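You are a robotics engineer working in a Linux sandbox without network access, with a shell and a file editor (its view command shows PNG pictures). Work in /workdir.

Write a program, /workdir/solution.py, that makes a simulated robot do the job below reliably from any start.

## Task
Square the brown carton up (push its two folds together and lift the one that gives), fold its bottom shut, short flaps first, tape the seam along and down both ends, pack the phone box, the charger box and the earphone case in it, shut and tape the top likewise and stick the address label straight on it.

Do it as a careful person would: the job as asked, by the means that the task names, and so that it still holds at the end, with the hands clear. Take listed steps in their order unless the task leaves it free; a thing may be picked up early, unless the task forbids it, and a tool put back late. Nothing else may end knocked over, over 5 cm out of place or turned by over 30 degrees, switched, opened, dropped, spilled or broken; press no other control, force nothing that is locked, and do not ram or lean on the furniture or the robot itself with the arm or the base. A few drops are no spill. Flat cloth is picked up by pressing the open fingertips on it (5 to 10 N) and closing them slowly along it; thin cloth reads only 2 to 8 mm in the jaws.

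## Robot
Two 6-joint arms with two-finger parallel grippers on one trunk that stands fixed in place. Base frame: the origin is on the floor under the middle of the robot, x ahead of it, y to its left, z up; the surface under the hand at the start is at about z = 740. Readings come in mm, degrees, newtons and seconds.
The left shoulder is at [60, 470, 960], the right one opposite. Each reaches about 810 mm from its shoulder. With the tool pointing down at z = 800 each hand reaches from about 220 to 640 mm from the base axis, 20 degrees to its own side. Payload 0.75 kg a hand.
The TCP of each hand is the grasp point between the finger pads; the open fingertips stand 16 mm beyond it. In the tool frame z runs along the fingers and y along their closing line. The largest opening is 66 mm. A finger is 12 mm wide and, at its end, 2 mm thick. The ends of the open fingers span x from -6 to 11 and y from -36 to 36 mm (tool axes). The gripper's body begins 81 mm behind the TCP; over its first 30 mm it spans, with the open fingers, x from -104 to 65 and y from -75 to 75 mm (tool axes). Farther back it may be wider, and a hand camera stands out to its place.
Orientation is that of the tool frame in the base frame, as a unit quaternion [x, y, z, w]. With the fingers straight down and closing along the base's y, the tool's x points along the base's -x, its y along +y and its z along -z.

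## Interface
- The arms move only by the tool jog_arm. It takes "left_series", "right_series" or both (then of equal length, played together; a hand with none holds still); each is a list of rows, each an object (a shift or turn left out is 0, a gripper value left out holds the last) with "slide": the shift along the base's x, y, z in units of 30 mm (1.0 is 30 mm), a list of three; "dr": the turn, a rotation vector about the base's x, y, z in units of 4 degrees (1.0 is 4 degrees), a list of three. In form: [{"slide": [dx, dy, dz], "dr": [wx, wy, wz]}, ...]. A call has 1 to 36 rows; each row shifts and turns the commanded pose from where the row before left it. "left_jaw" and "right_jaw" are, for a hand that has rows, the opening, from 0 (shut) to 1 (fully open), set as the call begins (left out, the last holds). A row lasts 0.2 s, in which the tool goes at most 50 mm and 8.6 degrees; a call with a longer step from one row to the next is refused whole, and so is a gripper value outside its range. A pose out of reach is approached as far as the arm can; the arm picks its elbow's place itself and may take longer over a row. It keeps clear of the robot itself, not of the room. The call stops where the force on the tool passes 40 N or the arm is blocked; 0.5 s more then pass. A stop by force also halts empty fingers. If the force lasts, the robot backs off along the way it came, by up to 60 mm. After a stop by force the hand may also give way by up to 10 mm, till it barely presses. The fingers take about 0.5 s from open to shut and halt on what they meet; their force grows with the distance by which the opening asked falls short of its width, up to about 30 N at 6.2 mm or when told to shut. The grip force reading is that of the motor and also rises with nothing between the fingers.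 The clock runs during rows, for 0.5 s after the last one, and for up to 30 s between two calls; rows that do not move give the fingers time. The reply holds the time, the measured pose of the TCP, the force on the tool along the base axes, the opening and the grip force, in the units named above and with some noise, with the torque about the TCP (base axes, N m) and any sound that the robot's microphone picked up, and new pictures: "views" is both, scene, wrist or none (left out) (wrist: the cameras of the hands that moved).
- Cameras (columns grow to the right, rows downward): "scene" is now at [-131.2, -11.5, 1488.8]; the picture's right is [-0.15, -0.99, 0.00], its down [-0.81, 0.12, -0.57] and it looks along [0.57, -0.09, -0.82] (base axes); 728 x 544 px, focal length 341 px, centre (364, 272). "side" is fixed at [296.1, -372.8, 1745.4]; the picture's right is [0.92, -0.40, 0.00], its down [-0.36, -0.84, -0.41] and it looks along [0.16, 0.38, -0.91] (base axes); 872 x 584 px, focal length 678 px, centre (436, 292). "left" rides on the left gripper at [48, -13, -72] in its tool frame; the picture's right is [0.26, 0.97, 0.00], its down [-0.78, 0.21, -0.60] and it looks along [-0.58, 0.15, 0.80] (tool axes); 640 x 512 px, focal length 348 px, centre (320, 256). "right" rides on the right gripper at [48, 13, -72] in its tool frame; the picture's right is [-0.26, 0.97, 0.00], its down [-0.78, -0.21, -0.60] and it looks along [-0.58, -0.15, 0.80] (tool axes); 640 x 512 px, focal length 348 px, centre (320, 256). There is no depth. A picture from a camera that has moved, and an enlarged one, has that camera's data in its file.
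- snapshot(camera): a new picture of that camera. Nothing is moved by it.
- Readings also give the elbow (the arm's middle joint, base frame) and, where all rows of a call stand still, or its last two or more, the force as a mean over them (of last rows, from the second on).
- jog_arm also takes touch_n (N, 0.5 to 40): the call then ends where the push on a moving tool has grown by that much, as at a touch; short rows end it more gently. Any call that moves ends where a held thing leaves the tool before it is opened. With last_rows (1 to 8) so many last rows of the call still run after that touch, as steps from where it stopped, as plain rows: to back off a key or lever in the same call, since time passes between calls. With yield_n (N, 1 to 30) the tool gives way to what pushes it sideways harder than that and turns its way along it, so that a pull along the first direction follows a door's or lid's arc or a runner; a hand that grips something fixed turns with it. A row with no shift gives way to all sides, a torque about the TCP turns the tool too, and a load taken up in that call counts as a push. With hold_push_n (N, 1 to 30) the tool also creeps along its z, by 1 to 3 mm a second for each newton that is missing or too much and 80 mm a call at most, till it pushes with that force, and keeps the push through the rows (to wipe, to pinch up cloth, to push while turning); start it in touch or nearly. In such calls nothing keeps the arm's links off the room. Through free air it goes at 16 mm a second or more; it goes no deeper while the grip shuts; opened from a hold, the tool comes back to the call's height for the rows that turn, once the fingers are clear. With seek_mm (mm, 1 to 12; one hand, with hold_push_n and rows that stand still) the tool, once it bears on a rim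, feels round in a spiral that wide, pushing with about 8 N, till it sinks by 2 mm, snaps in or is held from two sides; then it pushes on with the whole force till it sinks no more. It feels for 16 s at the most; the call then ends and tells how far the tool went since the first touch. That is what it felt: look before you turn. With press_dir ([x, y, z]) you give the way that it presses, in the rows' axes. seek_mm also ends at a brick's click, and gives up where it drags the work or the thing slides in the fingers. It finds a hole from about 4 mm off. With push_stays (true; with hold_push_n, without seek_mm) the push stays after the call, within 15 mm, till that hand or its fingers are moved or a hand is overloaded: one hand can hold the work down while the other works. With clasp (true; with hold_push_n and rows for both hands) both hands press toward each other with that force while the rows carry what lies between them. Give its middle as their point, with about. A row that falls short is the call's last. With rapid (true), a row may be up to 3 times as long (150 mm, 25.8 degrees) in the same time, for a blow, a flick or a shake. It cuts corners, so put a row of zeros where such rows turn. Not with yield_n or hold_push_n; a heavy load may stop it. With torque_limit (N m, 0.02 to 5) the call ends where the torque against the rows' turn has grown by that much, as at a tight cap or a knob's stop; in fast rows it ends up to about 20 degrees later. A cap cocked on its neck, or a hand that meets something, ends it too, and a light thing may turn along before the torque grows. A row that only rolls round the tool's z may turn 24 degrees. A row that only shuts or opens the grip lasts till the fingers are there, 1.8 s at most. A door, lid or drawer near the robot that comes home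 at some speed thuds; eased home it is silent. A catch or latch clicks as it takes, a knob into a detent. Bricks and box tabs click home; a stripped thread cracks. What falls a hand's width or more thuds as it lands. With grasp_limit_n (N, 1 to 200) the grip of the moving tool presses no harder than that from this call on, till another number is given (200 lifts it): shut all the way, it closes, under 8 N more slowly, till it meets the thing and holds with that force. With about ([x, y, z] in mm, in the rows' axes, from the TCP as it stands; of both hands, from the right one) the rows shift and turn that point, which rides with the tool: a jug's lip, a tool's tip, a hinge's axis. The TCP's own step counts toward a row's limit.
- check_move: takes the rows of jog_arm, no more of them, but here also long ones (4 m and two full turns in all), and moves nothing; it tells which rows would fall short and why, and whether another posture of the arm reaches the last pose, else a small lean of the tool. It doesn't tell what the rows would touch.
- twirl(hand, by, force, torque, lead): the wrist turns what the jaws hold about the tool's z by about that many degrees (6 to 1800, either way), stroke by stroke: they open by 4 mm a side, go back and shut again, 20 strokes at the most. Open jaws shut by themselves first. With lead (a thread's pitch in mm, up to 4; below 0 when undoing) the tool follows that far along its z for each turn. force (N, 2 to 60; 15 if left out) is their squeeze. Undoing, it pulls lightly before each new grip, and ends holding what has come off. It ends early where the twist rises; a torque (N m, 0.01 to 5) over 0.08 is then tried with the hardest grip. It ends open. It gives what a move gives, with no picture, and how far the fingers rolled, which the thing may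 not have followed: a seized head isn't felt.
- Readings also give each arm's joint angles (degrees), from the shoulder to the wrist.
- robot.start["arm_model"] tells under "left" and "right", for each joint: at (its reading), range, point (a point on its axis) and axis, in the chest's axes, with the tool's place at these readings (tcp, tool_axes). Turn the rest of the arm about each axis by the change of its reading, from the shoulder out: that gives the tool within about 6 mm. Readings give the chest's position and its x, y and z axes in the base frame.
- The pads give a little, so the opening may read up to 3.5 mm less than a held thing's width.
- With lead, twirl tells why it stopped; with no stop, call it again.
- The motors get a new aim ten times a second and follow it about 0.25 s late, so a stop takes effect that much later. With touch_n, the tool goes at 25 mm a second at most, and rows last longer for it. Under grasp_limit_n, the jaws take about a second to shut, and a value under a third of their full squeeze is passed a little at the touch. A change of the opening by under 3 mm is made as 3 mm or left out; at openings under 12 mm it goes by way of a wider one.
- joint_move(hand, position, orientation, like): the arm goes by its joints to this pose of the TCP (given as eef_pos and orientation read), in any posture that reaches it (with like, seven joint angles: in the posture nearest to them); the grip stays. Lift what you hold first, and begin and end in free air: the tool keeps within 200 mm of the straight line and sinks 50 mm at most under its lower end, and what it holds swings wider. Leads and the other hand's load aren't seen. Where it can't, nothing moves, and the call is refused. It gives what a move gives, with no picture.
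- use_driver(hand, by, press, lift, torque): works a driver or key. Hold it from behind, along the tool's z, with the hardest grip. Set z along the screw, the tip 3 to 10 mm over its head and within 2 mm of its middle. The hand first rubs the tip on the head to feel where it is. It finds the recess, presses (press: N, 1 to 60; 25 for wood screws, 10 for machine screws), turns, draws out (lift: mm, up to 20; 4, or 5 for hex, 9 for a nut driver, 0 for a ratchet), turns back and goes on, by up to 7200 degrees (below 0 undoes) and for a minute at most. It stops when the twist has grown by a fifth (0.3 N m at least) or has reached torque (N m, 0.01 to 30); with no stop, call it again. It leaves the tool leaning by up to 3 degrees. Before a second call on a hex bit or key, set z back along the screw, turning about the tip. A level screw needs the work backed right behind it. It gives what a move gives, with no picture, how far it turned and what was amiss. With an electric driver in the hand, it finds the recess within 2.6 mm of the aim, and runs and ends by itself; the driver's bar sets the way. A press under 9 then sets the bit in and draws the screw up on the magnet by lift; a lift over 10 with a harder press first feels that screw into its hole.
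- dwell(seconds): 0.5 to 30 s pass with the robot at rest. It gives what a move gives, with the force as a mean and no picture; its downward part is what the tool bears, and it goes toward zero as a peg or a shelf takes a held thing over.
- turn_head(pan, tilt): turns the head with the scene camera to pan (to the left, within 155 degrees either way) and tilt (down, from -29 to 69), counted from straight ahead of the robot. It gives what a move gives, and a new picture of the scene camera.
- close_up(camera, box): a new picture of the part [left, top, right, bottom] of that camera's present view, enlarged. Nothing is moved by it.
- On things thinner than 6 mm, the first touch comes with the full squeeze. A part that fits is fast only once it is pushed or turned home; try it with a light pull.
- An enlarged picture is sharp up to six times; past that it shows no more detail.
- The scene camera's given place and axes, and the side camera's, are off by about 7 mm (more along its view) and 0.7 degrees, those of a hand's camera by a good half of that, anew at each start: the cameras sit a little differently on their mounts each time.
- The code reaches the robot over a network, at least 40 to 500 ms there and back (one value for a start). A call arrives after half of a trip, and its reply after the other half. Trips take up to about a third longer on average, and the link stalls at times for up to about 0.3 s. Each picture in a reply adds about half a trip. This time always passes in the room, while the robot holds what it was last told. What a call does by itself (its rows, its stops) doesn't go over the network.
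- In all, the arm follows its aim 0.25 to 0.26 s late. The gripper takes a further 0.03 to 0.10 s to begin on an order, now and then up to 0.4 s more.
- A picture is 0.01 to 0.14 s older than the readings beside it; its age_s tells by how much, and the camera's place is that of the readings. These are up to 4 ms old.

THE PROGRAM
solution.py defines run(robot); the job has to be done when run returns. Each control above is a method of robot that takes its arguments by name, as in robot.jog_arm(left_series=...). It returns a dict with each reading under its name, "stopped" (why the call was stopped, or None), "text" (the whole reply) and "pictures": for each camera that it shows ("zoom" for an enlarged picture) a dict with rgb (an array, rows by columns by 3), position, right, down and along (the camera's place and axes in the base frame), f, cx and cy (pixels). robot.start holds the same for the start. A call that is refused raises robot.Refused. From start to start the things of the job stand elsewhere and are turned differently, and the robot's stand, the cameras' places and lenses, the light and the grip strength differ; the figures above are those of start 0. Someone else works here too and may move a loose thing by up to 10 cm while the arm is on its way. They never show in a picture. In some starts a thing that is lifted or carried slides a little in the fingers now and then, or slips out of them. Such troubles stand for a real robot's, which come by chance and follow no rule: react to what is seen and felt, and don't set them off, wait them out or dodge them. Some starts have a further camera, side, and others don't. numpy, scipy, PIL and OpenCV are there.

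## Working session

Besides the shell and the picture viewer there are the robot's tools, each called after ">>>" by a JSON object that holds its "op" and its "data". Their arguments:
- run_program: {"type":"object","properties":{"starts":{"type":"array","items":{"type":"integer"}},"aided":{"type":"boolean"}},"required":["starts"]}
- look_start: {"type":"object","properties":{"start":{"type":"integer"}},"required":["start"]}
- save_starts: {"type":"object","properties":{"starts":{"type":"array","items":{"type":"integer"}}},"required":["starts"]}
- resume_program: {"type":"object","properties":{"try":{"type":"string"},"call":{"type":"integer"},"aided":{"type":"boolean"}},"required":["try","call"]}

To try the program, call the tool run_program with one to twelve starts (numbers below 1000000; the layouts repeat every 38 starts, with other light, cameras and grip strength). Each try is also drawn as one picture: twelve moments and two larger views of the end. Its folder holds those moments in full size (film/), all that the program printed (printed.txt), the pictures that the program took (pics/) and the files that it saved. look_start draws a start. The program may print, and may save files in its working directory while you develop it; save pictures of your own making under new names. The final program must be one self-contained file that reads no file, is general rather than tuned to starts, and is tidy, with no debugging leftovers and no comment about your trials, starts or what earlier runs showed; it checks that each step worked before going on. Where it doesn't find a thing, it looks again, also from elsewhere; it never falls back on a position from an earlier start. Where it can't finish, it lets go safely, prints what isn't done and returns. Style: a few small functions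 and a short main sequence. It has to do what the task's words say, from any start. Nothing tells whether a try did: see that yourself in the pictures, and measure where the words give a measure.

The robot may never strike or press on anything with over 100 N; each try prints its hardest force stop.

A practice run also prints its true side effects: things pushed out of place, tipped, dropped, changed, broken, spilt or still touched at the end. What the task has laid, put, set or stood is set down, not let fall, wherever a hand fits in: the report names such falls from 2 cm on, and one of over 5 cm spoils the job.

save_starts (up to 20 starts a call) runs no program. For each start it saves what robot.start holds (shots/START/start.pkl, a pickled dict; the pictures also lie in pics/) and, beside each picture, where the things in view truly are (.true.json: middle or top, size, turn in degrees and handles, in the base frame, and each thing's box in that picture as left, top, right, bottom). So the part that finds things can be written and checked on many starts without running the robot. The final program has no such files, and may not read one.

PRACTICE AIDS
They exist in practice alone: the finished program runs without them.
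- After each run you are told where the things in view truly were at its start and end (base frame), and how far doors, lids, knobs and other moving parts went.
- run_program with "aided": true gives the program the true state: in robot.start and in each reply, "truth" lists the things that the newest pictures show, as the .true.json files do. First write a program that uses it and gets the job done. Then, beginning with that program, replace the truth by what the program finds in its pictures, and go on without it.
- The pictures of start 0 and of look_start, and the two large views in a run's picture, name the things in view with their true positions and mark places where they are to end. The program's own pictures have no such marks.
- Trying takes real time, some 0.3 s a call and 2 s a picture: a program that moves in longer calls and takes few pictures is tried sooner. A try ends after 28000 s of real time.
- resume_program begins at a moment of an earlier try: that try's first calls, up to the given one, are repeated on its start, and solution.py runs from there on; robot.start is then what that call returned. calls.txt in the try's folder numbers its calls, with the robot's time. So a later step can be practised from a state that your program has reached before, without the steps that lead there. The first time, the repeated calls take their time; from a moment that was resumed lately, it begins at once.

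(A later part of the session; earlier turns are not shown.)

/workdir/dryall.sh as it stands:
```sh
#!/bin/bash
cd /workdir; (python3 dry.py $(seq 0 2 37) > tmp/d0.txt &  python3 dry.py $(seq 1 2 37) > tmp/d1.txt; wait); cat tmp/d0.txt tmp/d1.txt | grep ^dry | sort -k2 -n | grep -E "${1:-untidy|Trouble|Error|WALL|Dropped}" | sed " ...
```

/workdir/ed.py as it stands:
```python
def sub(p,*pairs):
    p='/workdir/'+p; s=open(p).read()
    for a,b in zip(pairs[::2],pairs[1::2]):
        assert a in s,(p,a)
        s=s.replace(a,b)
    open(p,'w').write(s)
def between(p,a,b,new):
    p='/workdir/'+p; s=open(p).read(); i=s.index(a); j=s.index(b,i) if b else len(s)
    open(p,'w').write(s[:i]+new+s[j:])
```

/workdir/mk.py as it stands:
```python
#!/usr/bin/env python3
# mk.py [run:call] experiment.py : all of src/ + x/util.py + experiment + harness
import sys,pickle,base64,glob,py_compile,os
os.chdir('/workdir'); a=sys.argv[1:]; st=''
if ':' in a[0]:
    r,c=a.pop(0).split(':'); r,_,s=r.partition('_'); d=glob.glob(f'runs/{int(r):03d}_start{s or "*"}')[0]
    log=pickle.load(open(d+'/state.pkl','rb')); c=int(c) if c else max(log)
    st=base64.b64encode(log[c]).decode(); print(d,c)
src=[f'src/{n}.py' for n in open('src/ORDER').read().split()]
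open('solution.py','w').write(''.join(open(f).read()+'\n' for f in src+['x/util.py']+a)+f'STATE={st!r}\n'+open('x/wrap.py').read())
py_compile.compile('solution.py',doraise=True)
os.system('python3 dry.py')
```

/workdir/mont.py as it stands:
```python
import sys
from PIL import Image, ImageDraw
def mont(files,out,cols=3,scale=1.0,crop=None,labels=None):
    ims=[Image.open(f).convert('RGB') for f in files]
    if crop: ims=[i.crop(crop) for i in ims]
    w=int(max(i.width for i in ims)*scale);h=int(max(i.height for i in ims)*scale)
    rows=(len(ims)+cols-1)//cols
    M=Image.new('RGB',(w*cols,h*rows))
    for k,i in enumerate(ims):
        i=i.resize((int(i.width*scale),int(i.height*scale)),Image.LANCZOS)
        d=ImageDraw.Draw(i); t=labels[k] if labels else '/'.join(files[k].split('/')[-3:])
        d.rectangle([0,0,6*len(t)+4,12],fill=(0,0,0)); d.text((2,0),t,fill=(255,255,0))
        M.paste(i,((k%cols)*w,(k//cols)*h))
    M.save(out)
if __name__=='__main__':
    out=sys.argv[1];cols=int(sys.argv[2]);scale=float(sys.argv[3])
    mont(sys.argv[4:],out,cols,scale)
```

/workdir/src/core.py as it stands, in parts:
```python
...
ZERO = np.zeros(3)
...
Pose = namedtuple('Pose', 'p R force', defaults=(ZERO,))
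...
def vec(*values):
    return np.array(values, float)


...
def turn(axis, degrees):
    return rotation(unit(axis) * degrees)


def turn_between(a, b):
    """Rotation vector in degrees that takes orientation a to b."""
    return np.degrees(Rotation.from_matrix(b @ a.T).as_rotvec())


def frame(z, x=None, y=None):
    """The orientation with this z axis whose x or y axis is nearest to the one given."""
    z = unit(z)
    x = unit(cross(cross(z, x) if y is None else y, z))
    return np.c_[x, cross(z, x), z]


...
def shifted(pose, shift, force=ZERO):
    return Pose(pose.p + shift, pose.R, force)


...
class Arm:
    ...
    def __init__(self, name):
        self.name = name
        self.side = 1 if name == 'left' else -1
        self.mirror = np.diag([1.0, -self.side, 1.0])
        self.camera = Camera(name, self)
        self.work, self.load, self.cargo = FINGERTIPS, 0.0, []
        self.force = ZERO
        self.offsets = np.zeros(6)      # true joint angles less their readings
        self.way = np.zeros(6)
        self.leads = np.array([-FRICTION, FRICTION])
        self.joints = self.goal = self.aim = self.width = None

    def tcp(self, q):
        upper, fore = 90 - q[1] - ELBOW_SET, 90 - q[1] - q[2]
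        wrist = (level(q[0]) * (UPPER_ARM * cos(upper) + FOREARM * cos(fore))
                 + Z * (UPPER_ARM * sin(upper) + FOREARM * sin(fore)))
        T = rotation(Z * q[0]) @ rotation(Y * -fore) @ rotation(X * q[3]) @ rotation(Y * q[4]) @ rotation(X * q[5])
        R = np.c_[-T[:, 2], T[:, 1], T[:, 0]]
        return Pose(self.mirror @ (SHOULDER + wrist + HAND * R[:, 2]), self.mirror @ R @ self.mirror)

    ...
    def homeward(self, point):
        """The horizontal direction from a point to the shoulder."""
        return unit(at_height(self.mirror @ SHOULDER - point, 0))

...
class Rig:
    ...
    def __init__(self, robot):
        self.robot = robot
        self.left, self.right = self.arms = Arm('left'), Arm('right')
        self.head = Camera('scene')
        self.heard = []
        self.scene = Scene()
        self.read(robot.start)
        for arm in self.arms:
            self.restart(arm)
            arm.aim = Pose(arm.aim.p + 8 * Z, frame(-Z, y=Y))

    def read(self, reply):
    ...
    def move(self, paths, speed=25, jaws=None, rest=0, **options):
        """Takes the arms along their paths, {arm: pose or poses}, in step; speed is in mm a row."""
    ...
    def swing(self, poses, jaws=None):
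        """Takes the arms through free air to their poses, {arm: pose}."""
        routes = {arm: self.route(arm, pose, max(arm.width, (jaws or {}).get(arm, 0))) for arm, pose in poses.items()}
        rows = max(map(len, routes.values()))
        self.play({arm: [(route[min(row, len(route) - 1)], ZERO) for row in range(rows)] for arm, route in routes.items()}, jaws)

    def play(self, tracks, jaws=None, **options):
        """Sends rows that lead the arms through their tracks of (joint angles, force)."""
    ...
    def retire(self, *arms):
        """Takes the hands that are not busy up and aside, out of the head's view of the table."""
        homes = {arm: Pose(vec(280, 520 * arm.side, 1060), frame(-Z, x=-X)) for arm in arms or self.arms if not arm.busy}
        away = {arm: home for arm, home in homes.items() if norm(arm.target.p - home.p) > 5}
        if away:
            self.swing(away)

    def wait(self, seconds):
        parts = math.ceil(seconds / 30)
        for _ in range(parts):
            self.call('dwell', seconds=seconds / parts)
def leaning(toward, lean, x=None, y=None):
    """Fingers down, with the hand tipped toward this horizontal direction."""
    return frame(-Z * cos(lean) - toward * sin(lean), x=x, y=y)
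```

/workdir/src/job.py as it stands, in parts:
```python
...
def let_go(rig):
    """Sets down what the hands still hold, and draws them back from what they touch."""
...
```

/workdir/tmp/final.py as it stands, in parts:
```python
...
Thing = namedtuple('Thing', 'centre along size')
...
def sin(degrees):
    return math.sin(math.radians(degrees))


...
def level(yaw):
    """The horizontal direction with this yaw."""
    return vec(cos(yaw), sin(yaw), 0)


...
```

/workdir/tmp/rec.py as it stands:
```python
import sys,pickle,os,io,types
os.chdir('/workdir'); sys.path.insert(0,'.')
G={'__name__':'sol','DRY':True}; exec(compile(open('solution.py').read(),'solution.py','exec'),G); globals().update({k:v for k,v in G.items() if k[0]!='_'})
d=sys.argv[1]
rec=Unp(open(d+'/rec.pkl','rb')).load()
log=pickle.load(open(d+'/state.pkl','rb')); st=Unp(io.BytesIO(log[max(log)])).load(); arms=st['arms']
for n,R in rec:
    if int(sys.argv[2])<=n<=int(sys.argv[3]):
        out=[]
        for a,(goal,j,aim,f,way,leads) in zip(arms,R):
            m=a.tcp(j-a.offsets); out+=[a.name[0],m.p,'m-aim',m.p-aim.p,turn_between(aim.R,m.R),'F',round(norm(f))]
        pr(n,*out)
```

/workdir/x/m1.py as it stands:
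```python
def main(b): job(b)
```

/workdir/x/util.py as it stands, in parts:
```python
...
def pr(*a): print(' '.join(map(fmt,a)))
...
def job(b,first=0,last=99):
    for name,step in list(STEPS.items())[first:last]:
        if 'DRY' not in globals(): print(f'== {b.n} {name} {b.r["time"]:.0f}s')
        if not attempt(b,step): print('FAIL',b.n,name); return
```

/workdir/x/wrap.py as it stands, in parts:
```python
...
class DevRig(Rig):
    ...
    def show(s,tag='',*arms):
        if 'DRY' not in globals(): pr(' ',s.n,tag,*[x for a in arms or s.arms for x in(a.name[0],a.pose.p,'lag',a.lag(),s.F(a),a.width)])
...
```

```bash
cd /workdir; python3 tmp/rec.py runs/142_start84 56 200 | grep -E "l \[2[78][0-9] 5[12]" | cut -c1-60 | uniq -f1 | head -20; echo; python3 tmp/rec.py runs/142_start84 124 147 | cut -c1-130; sed -n '/def restart/,/way = /p' src/core.py
```

```text
56 l [275 522 1080] m-aim [-2 2 -1] [0 1 0] F 0 r [282 -526 
76 l [277 527 1076] m-aim [2 3 -3] [0 0 0] F 0 r [284 -526 1
102 l [280 524 1079] m-aim [3 1 -4] [-1 1 -1] F 0 r [284 -52
126 l [281 522 1086] m-aim [6 1 0] [0 0 -1] F 0 r [284 -526 
128 l [279 522 1085] m-aim [4 2 -1] [0 1 0] F 0 r [522 -291 
129 l [278 522 1085] m-aim [3 2 -1] [0 1 0] F 0 r [519 -292 
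131 l [278 522 1085] m-aim [3 2 -1] [0 1 0] F 0 r [517 -292 
132 l [278 522 1085] m-aim [3 2 -1] [0 1 0] F 0 r [519 -292 
134 l [278 522 1085] m-aim [3 1 -1] [0 1 0] F 0 r [377 -189 
135 l [278 522 1085] m-aim [3 2 -1] [0 1 0] F 0 r [374 -186 
136 l [278 522 1085] m-aim [3 1 -1] [0 1 -1] F 0 r [280 -523
146 l [282 521 1084] m-aim [6 -1 -1] [-1 1 0] F 0 r [279 -52
170 l [281 522 1083] m-aim [5 -1 -2] [0 0 0] F 0 r [278 -523
172 l [280 522 1083] m-aim [3 -1 -3] [0 1 0] F 0 r [209 -115
173 l [279 521 1083] m-aim [3 -1 -3] [0 1 0] F 0 r [208 -113
174 l [279 521 1083] m-aim [3 -1 -3] [0 1 0] F 0 r [208 -121
175 l [279 521 1083] m-aim [3 -1 -3] [0 1 0] F 0 r [205 -117
177 l [279 521 1083] m-aim [3 -1 -3] [0 1 0] F 0 r [272 -118
178 l [279 521 1082] m-aim [2 -1 -4] [0 1 0] F 0 r [276 -117
179 l [279 522 1083] m-aim [2 -1 -3] [0 1 0] F 0 r [406 -117

124 l [484 105 766] m-aim [-5 3 -7] [1 1 0] F 0 r [284 -526 1067] m-aim [-1 -1 -9] [0 0 0] F 0
125 l [483 106 892] m-aim [-2 2 -22] [2 2 -1] F 0 r [284 -526 1067] m-aim [-1 -1 -9] [0 0 0] F 0
126 l [281 522 1086] m-aim [6 1 0] [0 0 -1] F 0 r [284 -526 1067] m-aim [-1 -1 -9] [0 0 0] F 0
127 l [281 522 1086] m-aim [6 1 0] [0 0 -1] F 0 r [284 -526 1067] m-aim [-1 -1 -9] [0 0 0] F 0
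128 l [279 522 1085] m-aim [4 2 -1] [0 1 0] F 0 r [522 -291 862] m-aim [-4 -1 -12] [0 1 0] F 0
129 l [278 522 1085] m-aim [3 2 -1] [0 1 0] F 0 r [519 -292 772] m-aim [-1 0 -9] [0 0 0] F 0
130 l [278 522 1085] m-aim [3 2 -1] [0 1 0] F 0 r [519 -292 772] m-aim [-4 -1 -19] [-1 1 0] F 0
131 l [278 522 1085] m-aim [3 2 -1] [0 1 0] F 0 r [517 -292 776] m-aim [-5 0 -21] [-1 1 0] F 0
132 l [278 522 1085] m-aim [3 2 -1] [0 1 0] F 0 r [519 -292 778] m-aim [-9 -2 -25] [-1 2 1] F 0
133 l [278 522 1085] m-aim [3 2 -1] [0 1 0] F 0 r [519 -292 770] m-aim [0 2 0] [0 0 0] F 5
134 l [278 522 1085] m-aim [3 1 -1] [0 1 0] F 0 r [377 -189 770] m-aim [3 -5 -2] [0 0 0] F 5
135 l [278 522 1085] m-aim [3 2 -1] [0 1 0] F 0 r [374 -186 868] m-aim [-4 -2 -19] [-1 1 0] F 0
136 l [278 522 1085] m-aim [3 1 -1] [0 1 -1] F 0 r [280 -523 1078] m-aim [4 1 -6] [0 0 0] F 0
137 l [278 522 1085] m-aim [3 1 -1] [0 1 -1] F 0 r [280 -523 1078] m-aim [4 1 -6] [0 0 0] F 0
138 l [308 -55 870] m-aim [-5 2 -9] [1 1 -1] F 0 r [464 -329 868] m-aim [-4 0 -10] [0 1 0] F 0
139 l [310 -51 777] m-aim [-1 1 -6] [0 0 0] F 0 r [464 -329 779] m-aim [0 0 -6] [0 0 0] F 0
140 l [307 -44 774] m-aim [-3 7 -25] [2 1 0] F 0 r [462 -328 777] m-aim [0 1 -6] [0 0 0] F 0
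141 l [310 -48 780] m-aim [-3 12 -28] [2 1 0] F 0 r [462 -328 777] m-aim [0 1 -6] [0 0 0] F 0
142 l [307 -47 778] m-aim [1 6 -8] [1 0 0] F 0 r [462 -328 777] m-aim [0 1 -6] [0 0 0] F 0
143 l [304 -46 767] m-aim [1 0 8] [-1 0 0] F 7 r [461 -328 768] m-aim [6 3 4] [0 -1 1] F 7
144 l [378 -22 764] m-aim [-1 1 0] [0 0 0] F 7 r [377 -346 770] m-aim [9 3 -1] [1 -1 0] F 7
145 l [377 -24 867] m-aim [-3 7 -27] [2 2 0] F 0 r [375 -349 869] m-aim [-4 -3 -14] [0 2 0] F 0
146 l [282 521 1084] m-aim [6 -1 -1] [-1 1 0] F 0 r [279 -520 1077] m-aim [1 2 -12] [0 1 0] F 0
147 l [282 521 1084] m-aim [6 -1 -1] [-1 1 0] F 0 r [279 -520 1077] m-aim [1 2 -12] [0 1 0] F 0
    def restart(arm):
        """After a stop the controller goes on from where the arm is."""
        arm.goal, arm.aim, arm.force = arm.joints, arm.tcp(arm.joints - arm.offsets), ZERO
        arm.way = np.zeros(6)
```

```bash
cd /workdir; grep -n "retire(\|restart(" src/*.py | cut -c1-140; sed -n '/^def calibrate/,/^def /p' src/sight.py; sed -n '/^def views_of/,/^def /p' src/*.py; grep -n "except Dropped\|except Trouble\|suppress(" src/*.py
```

```text
src/core.py:299:            self.restart(arm)
src/core.py:319:    def restart(arm):
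src/core.py:380:                    self.restart(arm)
src/core.py:418:    def retire(self, *arms):
src/goods.py:58:    rig.retire(rig.arms[arm is rig.left])
src/goods.py:232:            rig.retire()
src/job.py:15:        rig.retire()
src/scene.py:202:    rig.retire()
src/sight.py:236:    rig.retire()
src/sight.py:245:            rig.retire(arm)
src/sight.py:254:    rig.retire()
src/sight.py:262:        rig.retire(arm)
src/tape.py:322:            rig.retire(left)
src/tape.py:348:        rig.retire(arm)
def calibrate(rig):
    """Learns from pictures how far the joints' readings and the cameras' places are off."""
    rig.retire()
    rig.head.whole = rig.head.shot(rig, rig.call('turn_head', pan=-11, tilt=52)['pictures']['scene'])
    views = [look_at(rig, rig.head, point, 290) for point in (vec(680, -260, 830), vec(640, 200, 810), vec(420, 60, TABLE))]
    poses = {arm: calibration_poses(arm) for arm in rig.arms}
    for count in (10, 8):
        for arm in rig.arms:
            for pose in sorted(islice(poses[arm], count), key=lambda pose: arm.solve(pose)[5]):
                rig.swing({arm: pose})
                views.append(look(rig, arm.camera))
            rig.retire(arm)
        doubt = fit_cameras([rig.head, rig.left.camera, rig.right.camera], views)
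        if doubt < 0.15:
            return
    raise Trouble('the cameras show too little to calibrate the arms')


def views_of(rig, point, radius):
def views_of(rig, point, radius):
    """Ever more views of a place: the head's with the free hands out of the way, a wider one, then these hands' own, too."""
    rig.retire()
    yield [look_at(rig, rig.head, point, radius)]
    views = [look_at(rig, rig.head, point, 1.3 * radius)]
    yield views
    for arm in sorted((arm for arm in rig.arms if not arm.busy), key=lambda arm: -arm.side * point[1]):
        place = point + arm.homeward(point) * max(170, norm(arm.mirror @ SHOULDER - point) - 470)
        rig.swing({arm: arm.camera.aiming(at_height(place, 1120), point)}, jaws={arm: 66})
        views = views + [look(rig, arm.camera)]
        rig.retire(arm)
        yield from (views, views[-1:])
# ---------------------------------------------------------------- squaring up

SEAM = level(137)       # how the seam runs while the carton is worked on
FLAT = 10               # up to this opening the carton counts as flat


def work_spot(scene):
src/core.py:348:            except Trouble:
src/goods.py:213:    except Dropped:
src/goods.py:215:    except Trouble:
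src/job.py:6:        with suppress(Trouble):
src/job.py:10:        with suppress(Trouble):
src/job.py:14:    with suppress(Trouble):
src/scene.py:96:        with suppress(Trouble):
```

```bash
cd /workdir; cat > tmp/e.py <<'E'
from ed import *
sub('src/core.py','''        self.joints = self.goal = self.aim = self.width = None
''','''        self.joints = self.goal = self.aim = self.width = self.droop = self.adrift = None
''',
'''        """After a stop the controller goes on from where the arm is."""
        arm.goal, arm.aim, arm.force = arm.joints, arm.tcp(arm.joints - arm.offsets), ZERO
        arm.way = np.zeros(6)
''','''        """After a stop the controller goes on from about where the arm is."""
        arm.goal, arm.aim, arm.force = arm.joints, arm.tcp(arm.joints - arm.offsets), ZERO
        arm.way, arm.adrift = np.zeros(6), True

    def find_aim(self, arm):
        """Tells where the controller aims: coming home from the same side, the arm always rests equally far off that."""
        self.play({arm: [(arm.goal - back, ZERO) for back in (2, 4, 6, 4, 2, 1, 0, 0)]})
        rest = arm.tcp(arm.joints - arm.offsets)
        arm.droop = arm.droop or Pose(rest.p - arm.aim.p, rest.R @ arm.aim.R.T); pr(self.n,'aim',arm.name,rest.p-arm.droop.p-arm.aim.p,turn_between(arm.aim.R,arm.droop.R.T@rest.R))
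        arm.aim, arm.adrift = Pose(rest.p - arm.droop.p, arm.droop.R.T @ rest.R), False
''',
'''        if away:
            self.swing(away)
''','''        if away:
            self.swing(away)
        for arm in homes:
            if arm.adrift:
                self.find_aim(arm)
''')
E
PYTHONPATH=. python3 tmp/e.py
cat > x/m4.py <<'E'
def main(b):
    if 'DRY' in globals(): return job(b,0,2)
    job(b,0,2)
    def check(tag):
        print(tag)
        for a in b.arms: a.adrift=True
        b.retire()
    check('plain')
    for p in (vec(420,0,900),vec(300,150,1100)):
        for a in b.arms:
            b.swing({a:Pose(vec(p[0],a.side*(p[1]+100),p[2]),leaning(a.homeward(p),20,x=a.homeward(p)))})
        check('after a move')
    for a in b.arms: a.aim=Pose(a.aim.p+vec(5,-7,10),turn(vec(1,1,1),3)@a.aim.R)
    check('injected 5 -7 10'); check('again')
    # a real force stop: both hands over bare table, the right one presses down
    for k in range(2):
        ps={a:Pose(vec(330,-130+a.side*(110+60*k),790),leaning(a.homeward(vec(330,-130,0)),20,x=a.homeward(vec(330,-130,0)))) for a in b.arms}
        ps[b.left]=shifted(ps[b.left],60*Z)
        b.swing(ps)
        try: b.move({b.right:shifted(ps[b.right],-50*Z,-45*Z),**({b.left:shifted(ps[b.left],20*Z)} if k else {})},speed=5)
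        except Trouble as e: print(str(e)[:300])
        b.show('stopped')
        let_go(b); check('again')
E
./mk.py x/m4.py
```

```text
dry 25 ok 3
```

>>> {"op": "run_program", "data": {"starts": [84], "aided": true}}

```text
start 84: the program ran to its end; ended at 241 s after 97 calls; force stops 2, the hardest at 60 N; side effects: none; picture: runs/145_start84/film.png
truly, at the start (base frame, mm): brown carton middle [512.0, -218.0, 742.0], turned -83.0 degrees; phone box middle [405.0, -26.0, 757.0], turned -9.0 degrees; brown carton inside top [470.0, -223.0, 818.0], turned -83.0 degrees; charger box middle [395.0, 119.0, 757.0], turned 35.0 degrees; earphone case middle [499.0, 131.0, 752.0], turned 18.0 degrees; address label middle [558.0, 1.0, 815.0], turned -78.0 degrees; brown carton left bottom flap middle [426.0, -193.0, 748.0], turned to 0.0 degrees (shut 90.0, open 0.0); brown carton front bottom flap middle [426.0, -228.0, 742.0], turned to 0.0 degrees (shut 90.0, open 0.0); brown carton back bottom flap middle [443.0, -377.0, 751.0], turned to 0.0 degrees (shut 90.0, open 0.0); brown carton left wall middle [507.0, -183.0, 748.0], turned to 2.0 degrees (shut 90.0, open 0.0); brown carton back wall middle [529.0, -367.0, 751.0], turned to 178.0 degrees (shut 90.0, open 0.0); brown carton left top flap middle [589.0, -173.0, 748.0], turned to 0.0 degrees (shut 90.0, open 0.0); yellow test lead middle [375.0, 286.0, 743.0]; brown carton front top flap middle [597.0, -208.0, 742.0], turned to 0.0 degrees (shut 90.0, open 0.0); brown carton back top flap middle [615.0, -357.0, 751.0], turned to 0.0 degrees (shut 90.0, open 0.0); label feeder middle [583.0, 6.0, 777.0], turned -78.0 degrees
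truly, at the end (base frame, mm): brown carton middle [512.0, -218.0, 742.0], turned -83.0 degrees; phone box middle [405.0, -26.0, 757.0], turned -9.0 degrees; brown carton inside top [470.0, -223.0, 818.0], turned -83.0 degrees; charger box middle [395.0, 119.0, 757.0], turned 35.0 degrees; earphone case middle [499.0, 131.0, 752.0], turned 18.0 degrees; address label middle [558.0, 1.0, 815.0], turned -78.0 degrees; yellow banana plug middle [353.0, 433.0, 746.0], turned 0.0 degrees; yellow banana plug middle [397.0, 433.0, 746.0], turned 0.0 degrees; brown carton right bottom flap middle [451.0, -411.0, 744.0], turned to -0.0 degrees (shut 90.0, open 0.0); blue tape gun middle [489.0, -585.0, 769.0], turned -5.0 degrees; white usb plug middle [458.0, 431.0, 744.0], turned 0.0 degrees; brown carton back bottom flap middle [443.0, -377.0, 751.0], turned to 0.0 degrees (shut 90.0, open 0.0); white usb plug middle [502.0, 431.0, 744.0], turned 0.0 degrees; yellow test lead middle [375.0, 286.0, 743.0]; brown carton back wall middle [529.0, -367.0, 751.0], turned to 178.0 degrees (shut 90.0, open 0.0)
truly, parts that move: brown carton left bottom flap turns from 90 (shut) to 0 (open) degrees: 0 at the start, 0 to 0 on the way, 0 at the end; brown carton front bottom flap turns from 90 (shut) to 0 (open) degrees: 0 at the start, 0 to 0 on the way, 0 at the end; brown carton back bottom flap turns from 90 (shut) to 0 (open) degrees: 0 at the start, 0 to 0 on the way, 0 at the end; brown carton left wall turns from 90 (shut) to 0 (open) degrees: 2 at the start, 2 to 2 on the way, 2 at the end; brown carton back wall turns from 90 (shut) to 0 (open) degrees: 178 at the start, 178 to 178 on the way, 178 at the end; brown carton left top flap turns from 90 (shut) to 0 (open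) degrees: 0 at the start, 0 to 0 on the way, 0 at the end; brown carton front top flap turns from 90 (shut) to 0 (open) degrees: 0 at the start, 0 to 0 on the way, 0 at the end; brown carton back top flap turns from 90 (shut) to 0 (open) degrees: 0 at the start, 0 to 0 on the way, 0 at the end
STOP 77 stopped in row 12 (right hand): the force on the tool passed its limit at 55 N (the readings are from after th
STOP 88 stopped in row 12 (right hand): the force on the tool passed its limit at 60 N (the readings are from after th
96 aim left [1 0 0] [0 0 0]
97 aim right [-3 0 -1] [0 0 0]
```

```bash
cd /workdir; cat runs/145_start84/log.txt | cut -c1-200
```

```text
== 0 calibrate the arms 0s
2 aim left [0 0 0] [0 0 0]
3 aim right [0 0 0] [0 0 0]
== 51 find the things 98s
gauge [0 -1 0]
56 find earphone case [17 2 -1] 38 1
59 flat [519 -295] 96 41 e [-1 -1] 0
plain
60 aim left [0 -1 0] [0 0 0]
61 aim right [-3 1 -2] [0 0 0]
after a move
65 aim left [0 1 1] [0 0 0]
66 aim right [3 -1 1] [0 0 0]
after a move
70 aim left [0 0 2] [0 0 0]
71 aim right [0 0 1] [0 0 0]
injected 5 -7 10
72 aim left [-3 9 -13] [-2 -1 -2]
73 aim right [-5 8 -12] [-2 -2 -2]
again
74 aim left [0 0 2] [0 0 0]
75 aim right [0 -1 2] [0 0 0]
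STOP 77 stopped in row 12 (right hand): the force on the tool passed its limit at 55 N (the readings are from after th
stopped in row 12 (right hand): the force on the tool passed its limit at 55 N (the readings are from after the stop); the commanded pose is now the measured one
  77 stopped l [327 -24 849] lag [0 0 0] [2 -3 1] 66 r [312 -252 743] lag [0 0 0] [-4 -2 4] 66
83 aim left [1 -3 10] [0 -1 0]
84 aim right [3 5 5] [0 -1 0]
again
85 aim left [4 0 2] [0 0 0]
86 aim right [-1 -3 0] [0 0 0]
STOP 88 stopped in row 12 (right hand): the force on the tool passed its limit at 60 N (the readings are from after th
stopped in row 12 (right hand): the force on the tool passed its limit at 60 N (the readings are from after the stop); the commanded pose is now the measured one
  88 stopped l [326 38 862] lag [0 0 0] [1 -2 2] 66 r [313 -307 745] lag [0 0 0] [-3 0 4] 66
94 aim left [1 -2 8] [0 -1 0]
95 aim right [3 2 8] [0 0 0]
again
96 aim left [1 0 0] [0 0 0]
97 aim right [-3 0 -1] [0 0 0]
```

```bash
cd /workdir; cat > tmp/e.py <<'E'
from ed import *
sub('src/core.py','''            arm.aim = Pose(arm.aim.p + 8 * Z, frame(-Z, y=Y))
''','''            arm.aim = Pose(arm.aim.p, frame(-Z, y=Y))
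''',
'''        """After a stop the controller goes on from about where the arm is."""
        arm.goal, arm.aim, arm.force = arm.joints, arm.tcp(arm.joints - arm.offsets), ZERO
''','''        """At the start and after a stop, the controller aims a little above where the arm is."""
        arm.goal, arm.aim, arm.force = arm.joints, shifted(arm.tcp(arm.joints - arm.offsets), 8 * Z), ZERO
''')
E
PYTHONPATH=. python3 tmp/e.py; ls runs/141_start98/pics | grep png | sort -n | tr '\n' ' ' | cut -c700-
```

```text
png 294_zoom.png 298_right.png 310_zoom.png 311_left.png 359_zoom.png 360_zoom.png 361_zoom.png 363_left.png 366_right.png 380_zoom.png 395_zoom.png 418_zoom.png 420_left.png 423_left.png 431_zoom.png 442_zoom.png 443_zoom.png 445_left.png 450_left.png 457_zoom.png 468_zoom.png 469_zoom.png 471_left.png 476_left.png 485_zoom.png 496_zoom.png 497_zoom.png 509_zoom.png 521_zoom.png 537_zoom.png 555_zoom.png 564_zoom.png 573_zoom.png 581_zoom.png 585_right.png 601_zoom.png 602_zoom.png 603_zoom.png 613_zoom.png 624_zoom.png 627_right.png 640_zoom.png 641_left.png 694_zoom.png 695_zoom.png 696_zoom.png 698_left.png 700_left.png 703_right.png 705_zoom.png 706_zoom.png 714_zoom.png 719_zoom.png 729_zoom.png 740_zoom.png 743_right.png 758_zoom.png 759_left.png 809_zoom.png 810_zoom.png 812_zoom.png 814_left.png 817_right.png 819_zoom.png 822_left.png 884_zoom.png 885_zoom.png 
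```

View /workdir/runs/141_start98/film.png

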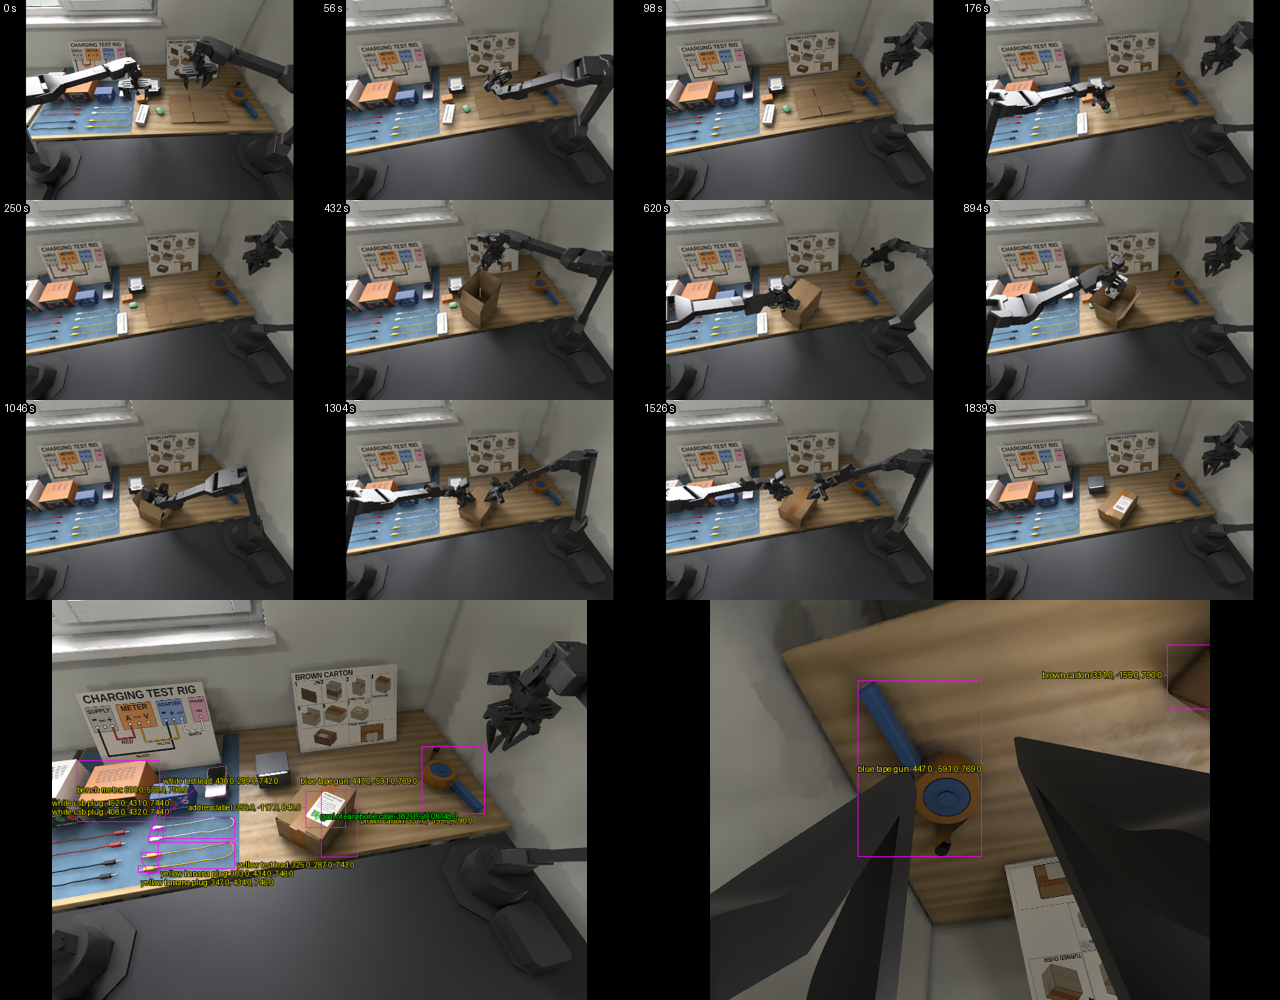

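```bash
cd /workdir; d=runs/141_start98/pics; python3 mont.py tmp/a.png 5 0.5 $d/{581_zoom,585_right,601_zoom,602_zoom,603_zoom,613_zoom,624_zoom,627_right,640_zoom,641_left,696_zoom,698_left,700_left,703_right,706_zoom,714_zoom,719_zoom,740_zoom,812_zoom,814_left}.png; sed -n '/^def seal/,$p' src/tape.py
```

```text
def seal(rig, fold):
    """Shuts the upper flaps, which fold gets ready, and tapes them."""
    def shut_by():
        return min(rig.scene.box.flaps[1::2])

    presses = [12, 11, 9]
    while shut_by() < 76 or not is_taped(rig):
        if not presses:
            raise Trouble('the tape does not stick')
        if rig.scene.box.taped:
            find_box(rig, rig.scene.box._replace(taped=False), *SIDES)
        if shut_by() < 45:
            fold(rig)
        elif shut_by() < 76:
            push_long_flaps(rig, *rig.arms)
        hold_shut(rig)
        tape_seam(rig, presses.pop())
        bring_gun_home(rig)
```

View /workdir/tmp/a.png

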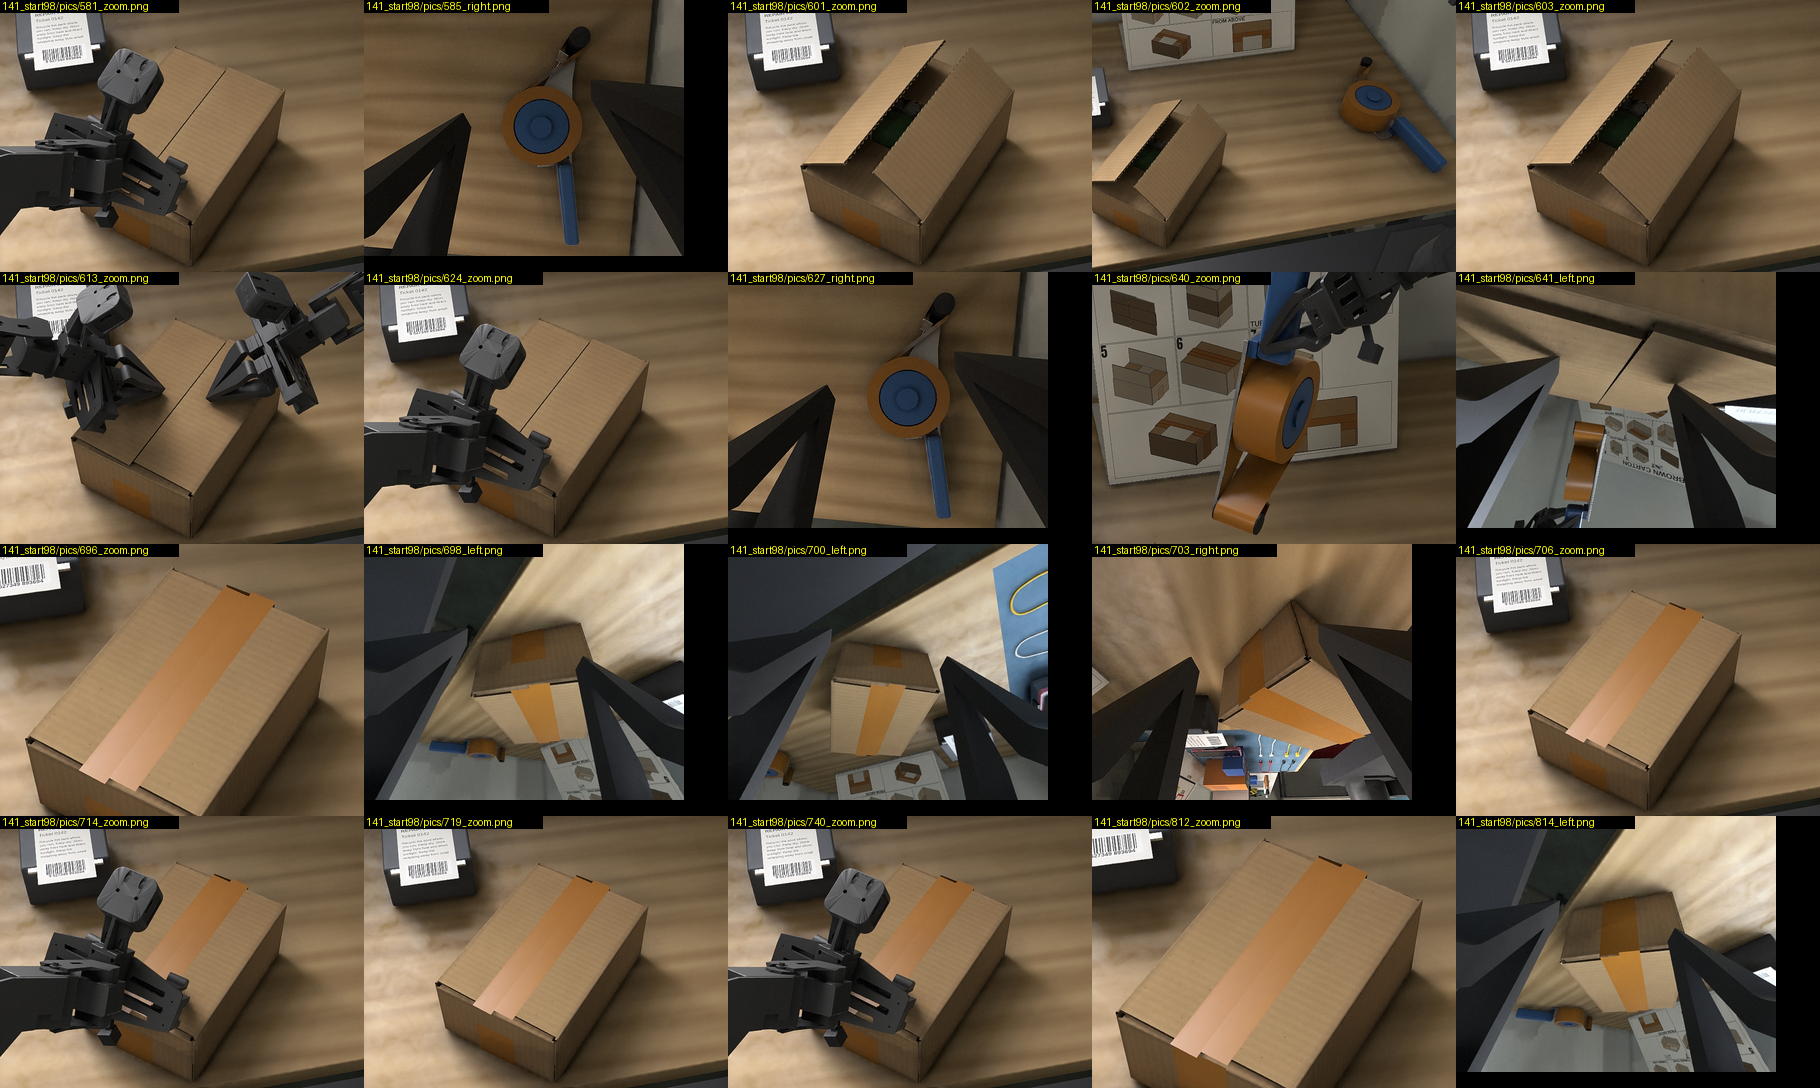

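```bash
cd /workdir; ./mk.py x/m1.py; ./dryall.sh; ./final.py
```

```text
dry 25 ok 397 (l views_of 41/95/15)
l views_of x38 41/95/15; l push_short_flaps x1 44/58/10;
done
unused ['_', '__init__']
undefined []
local model {'eye'}
2441 lines; 1 over 130; []
```

```bash
cd /workdir; awk 'length>130{print FILENAME":"FNR": "$0}' solution.py; cat > tmp/e.py <<'E'
from ed import *
sub('src/square.py','''        return [Thing(flat.centre + (goal - flat.centre) * s - bend * sin(180 * s) * X, turn(Z, swing * s) @ flat.along, flat.size)
                for s in np.linspace(0, 1, 11)]
''','''        return [Thing(flat.centre + (goal - flat.centre) * s - bend * sin(180 * s) * X, level(90 - swing * (1 - s)), flat.size)
                for s in np.linspace(0, 1, 11)]
''')
E
PYTHONPATH=. python3 tmp/e.py; ./mk.py x/m1.py; python3 dry.py 8 0 7 | cut -c1-100; ./final.py; sed -n '/^def flat_route/,/^def drag(/p' solution.py; cp solution.py tmp/solution_146.py
```

```text
solution.py:1233:         return [Thing(flat.centre + (goal - flat.centre) * s - bend * sin(180 * s) * X, turn(Z, swing * s) @ flat.along, flat.size)
dry 25 ok 397 (l views_of 41/95/15)
dry 8 ok 409 (l views_of 41/95/15)
dry 0 ok 395 (l views_of 41/95/15)
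dry 7 ok 401 (slide [-40.  60.   8.]) (l views_of 41/95/15)
unused ['_', '__init__']
undefined []
local model {'eye'}
2441 lines; 0 over 130; []
def flat_route(scene):
    """The flat carton step by step on the way to its goal, which bends toward the robot to get round the label feeder."""
    def route(bend):
        return [Thing(flat.centre + (goal - flat.centre) * s - bend * sin(180 * s) * X, level(90 - swing * (1 - s)), flat.size)
                for s in np.linspace(0, 1, 11)]

    def room(stops):
        return sum(min(gap(stop, scene.feeder[1:]), stop.centre[0] - scene.edge - 40, 18) for stop in stops)

    flat, goal = scene.carton, flat_goal(scene)
    swing = wrap(90 - yaw_of(flat.along))
    return route(max(range(0, 76, 15), key=lambda bend: room(route(bend)) - bend / 5))


def plan_drag(rig, route):
    """Paths for both hands that take the flat carton as far along its route as they can; else one for the right hand."""
    def merit(paths):
        points = np.array([[pose.p for pose in path] for path in paths])
        apart = points[0] - points[-1]
        return min(norm(apart[0]), 300) - norm(points[:, 0].mean(0) - route[0].centre) - 1000 * (apart[:, 1].min() < 170)

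    for arms, stops in product((rig.arms, [rig.right]), (route[::2], route[:8], route[:6], route[:4])):
        best = max(product(*(drag_paths(arm, stops) for arm in arms)), key=merit, default=None)
        if best and (len(arms) == 1 or merit(best) > 0):
            return dict(zip(arms, best))
    raise Trouble('the flat carton is out of reach')


def drag(rig, paths, press):
```

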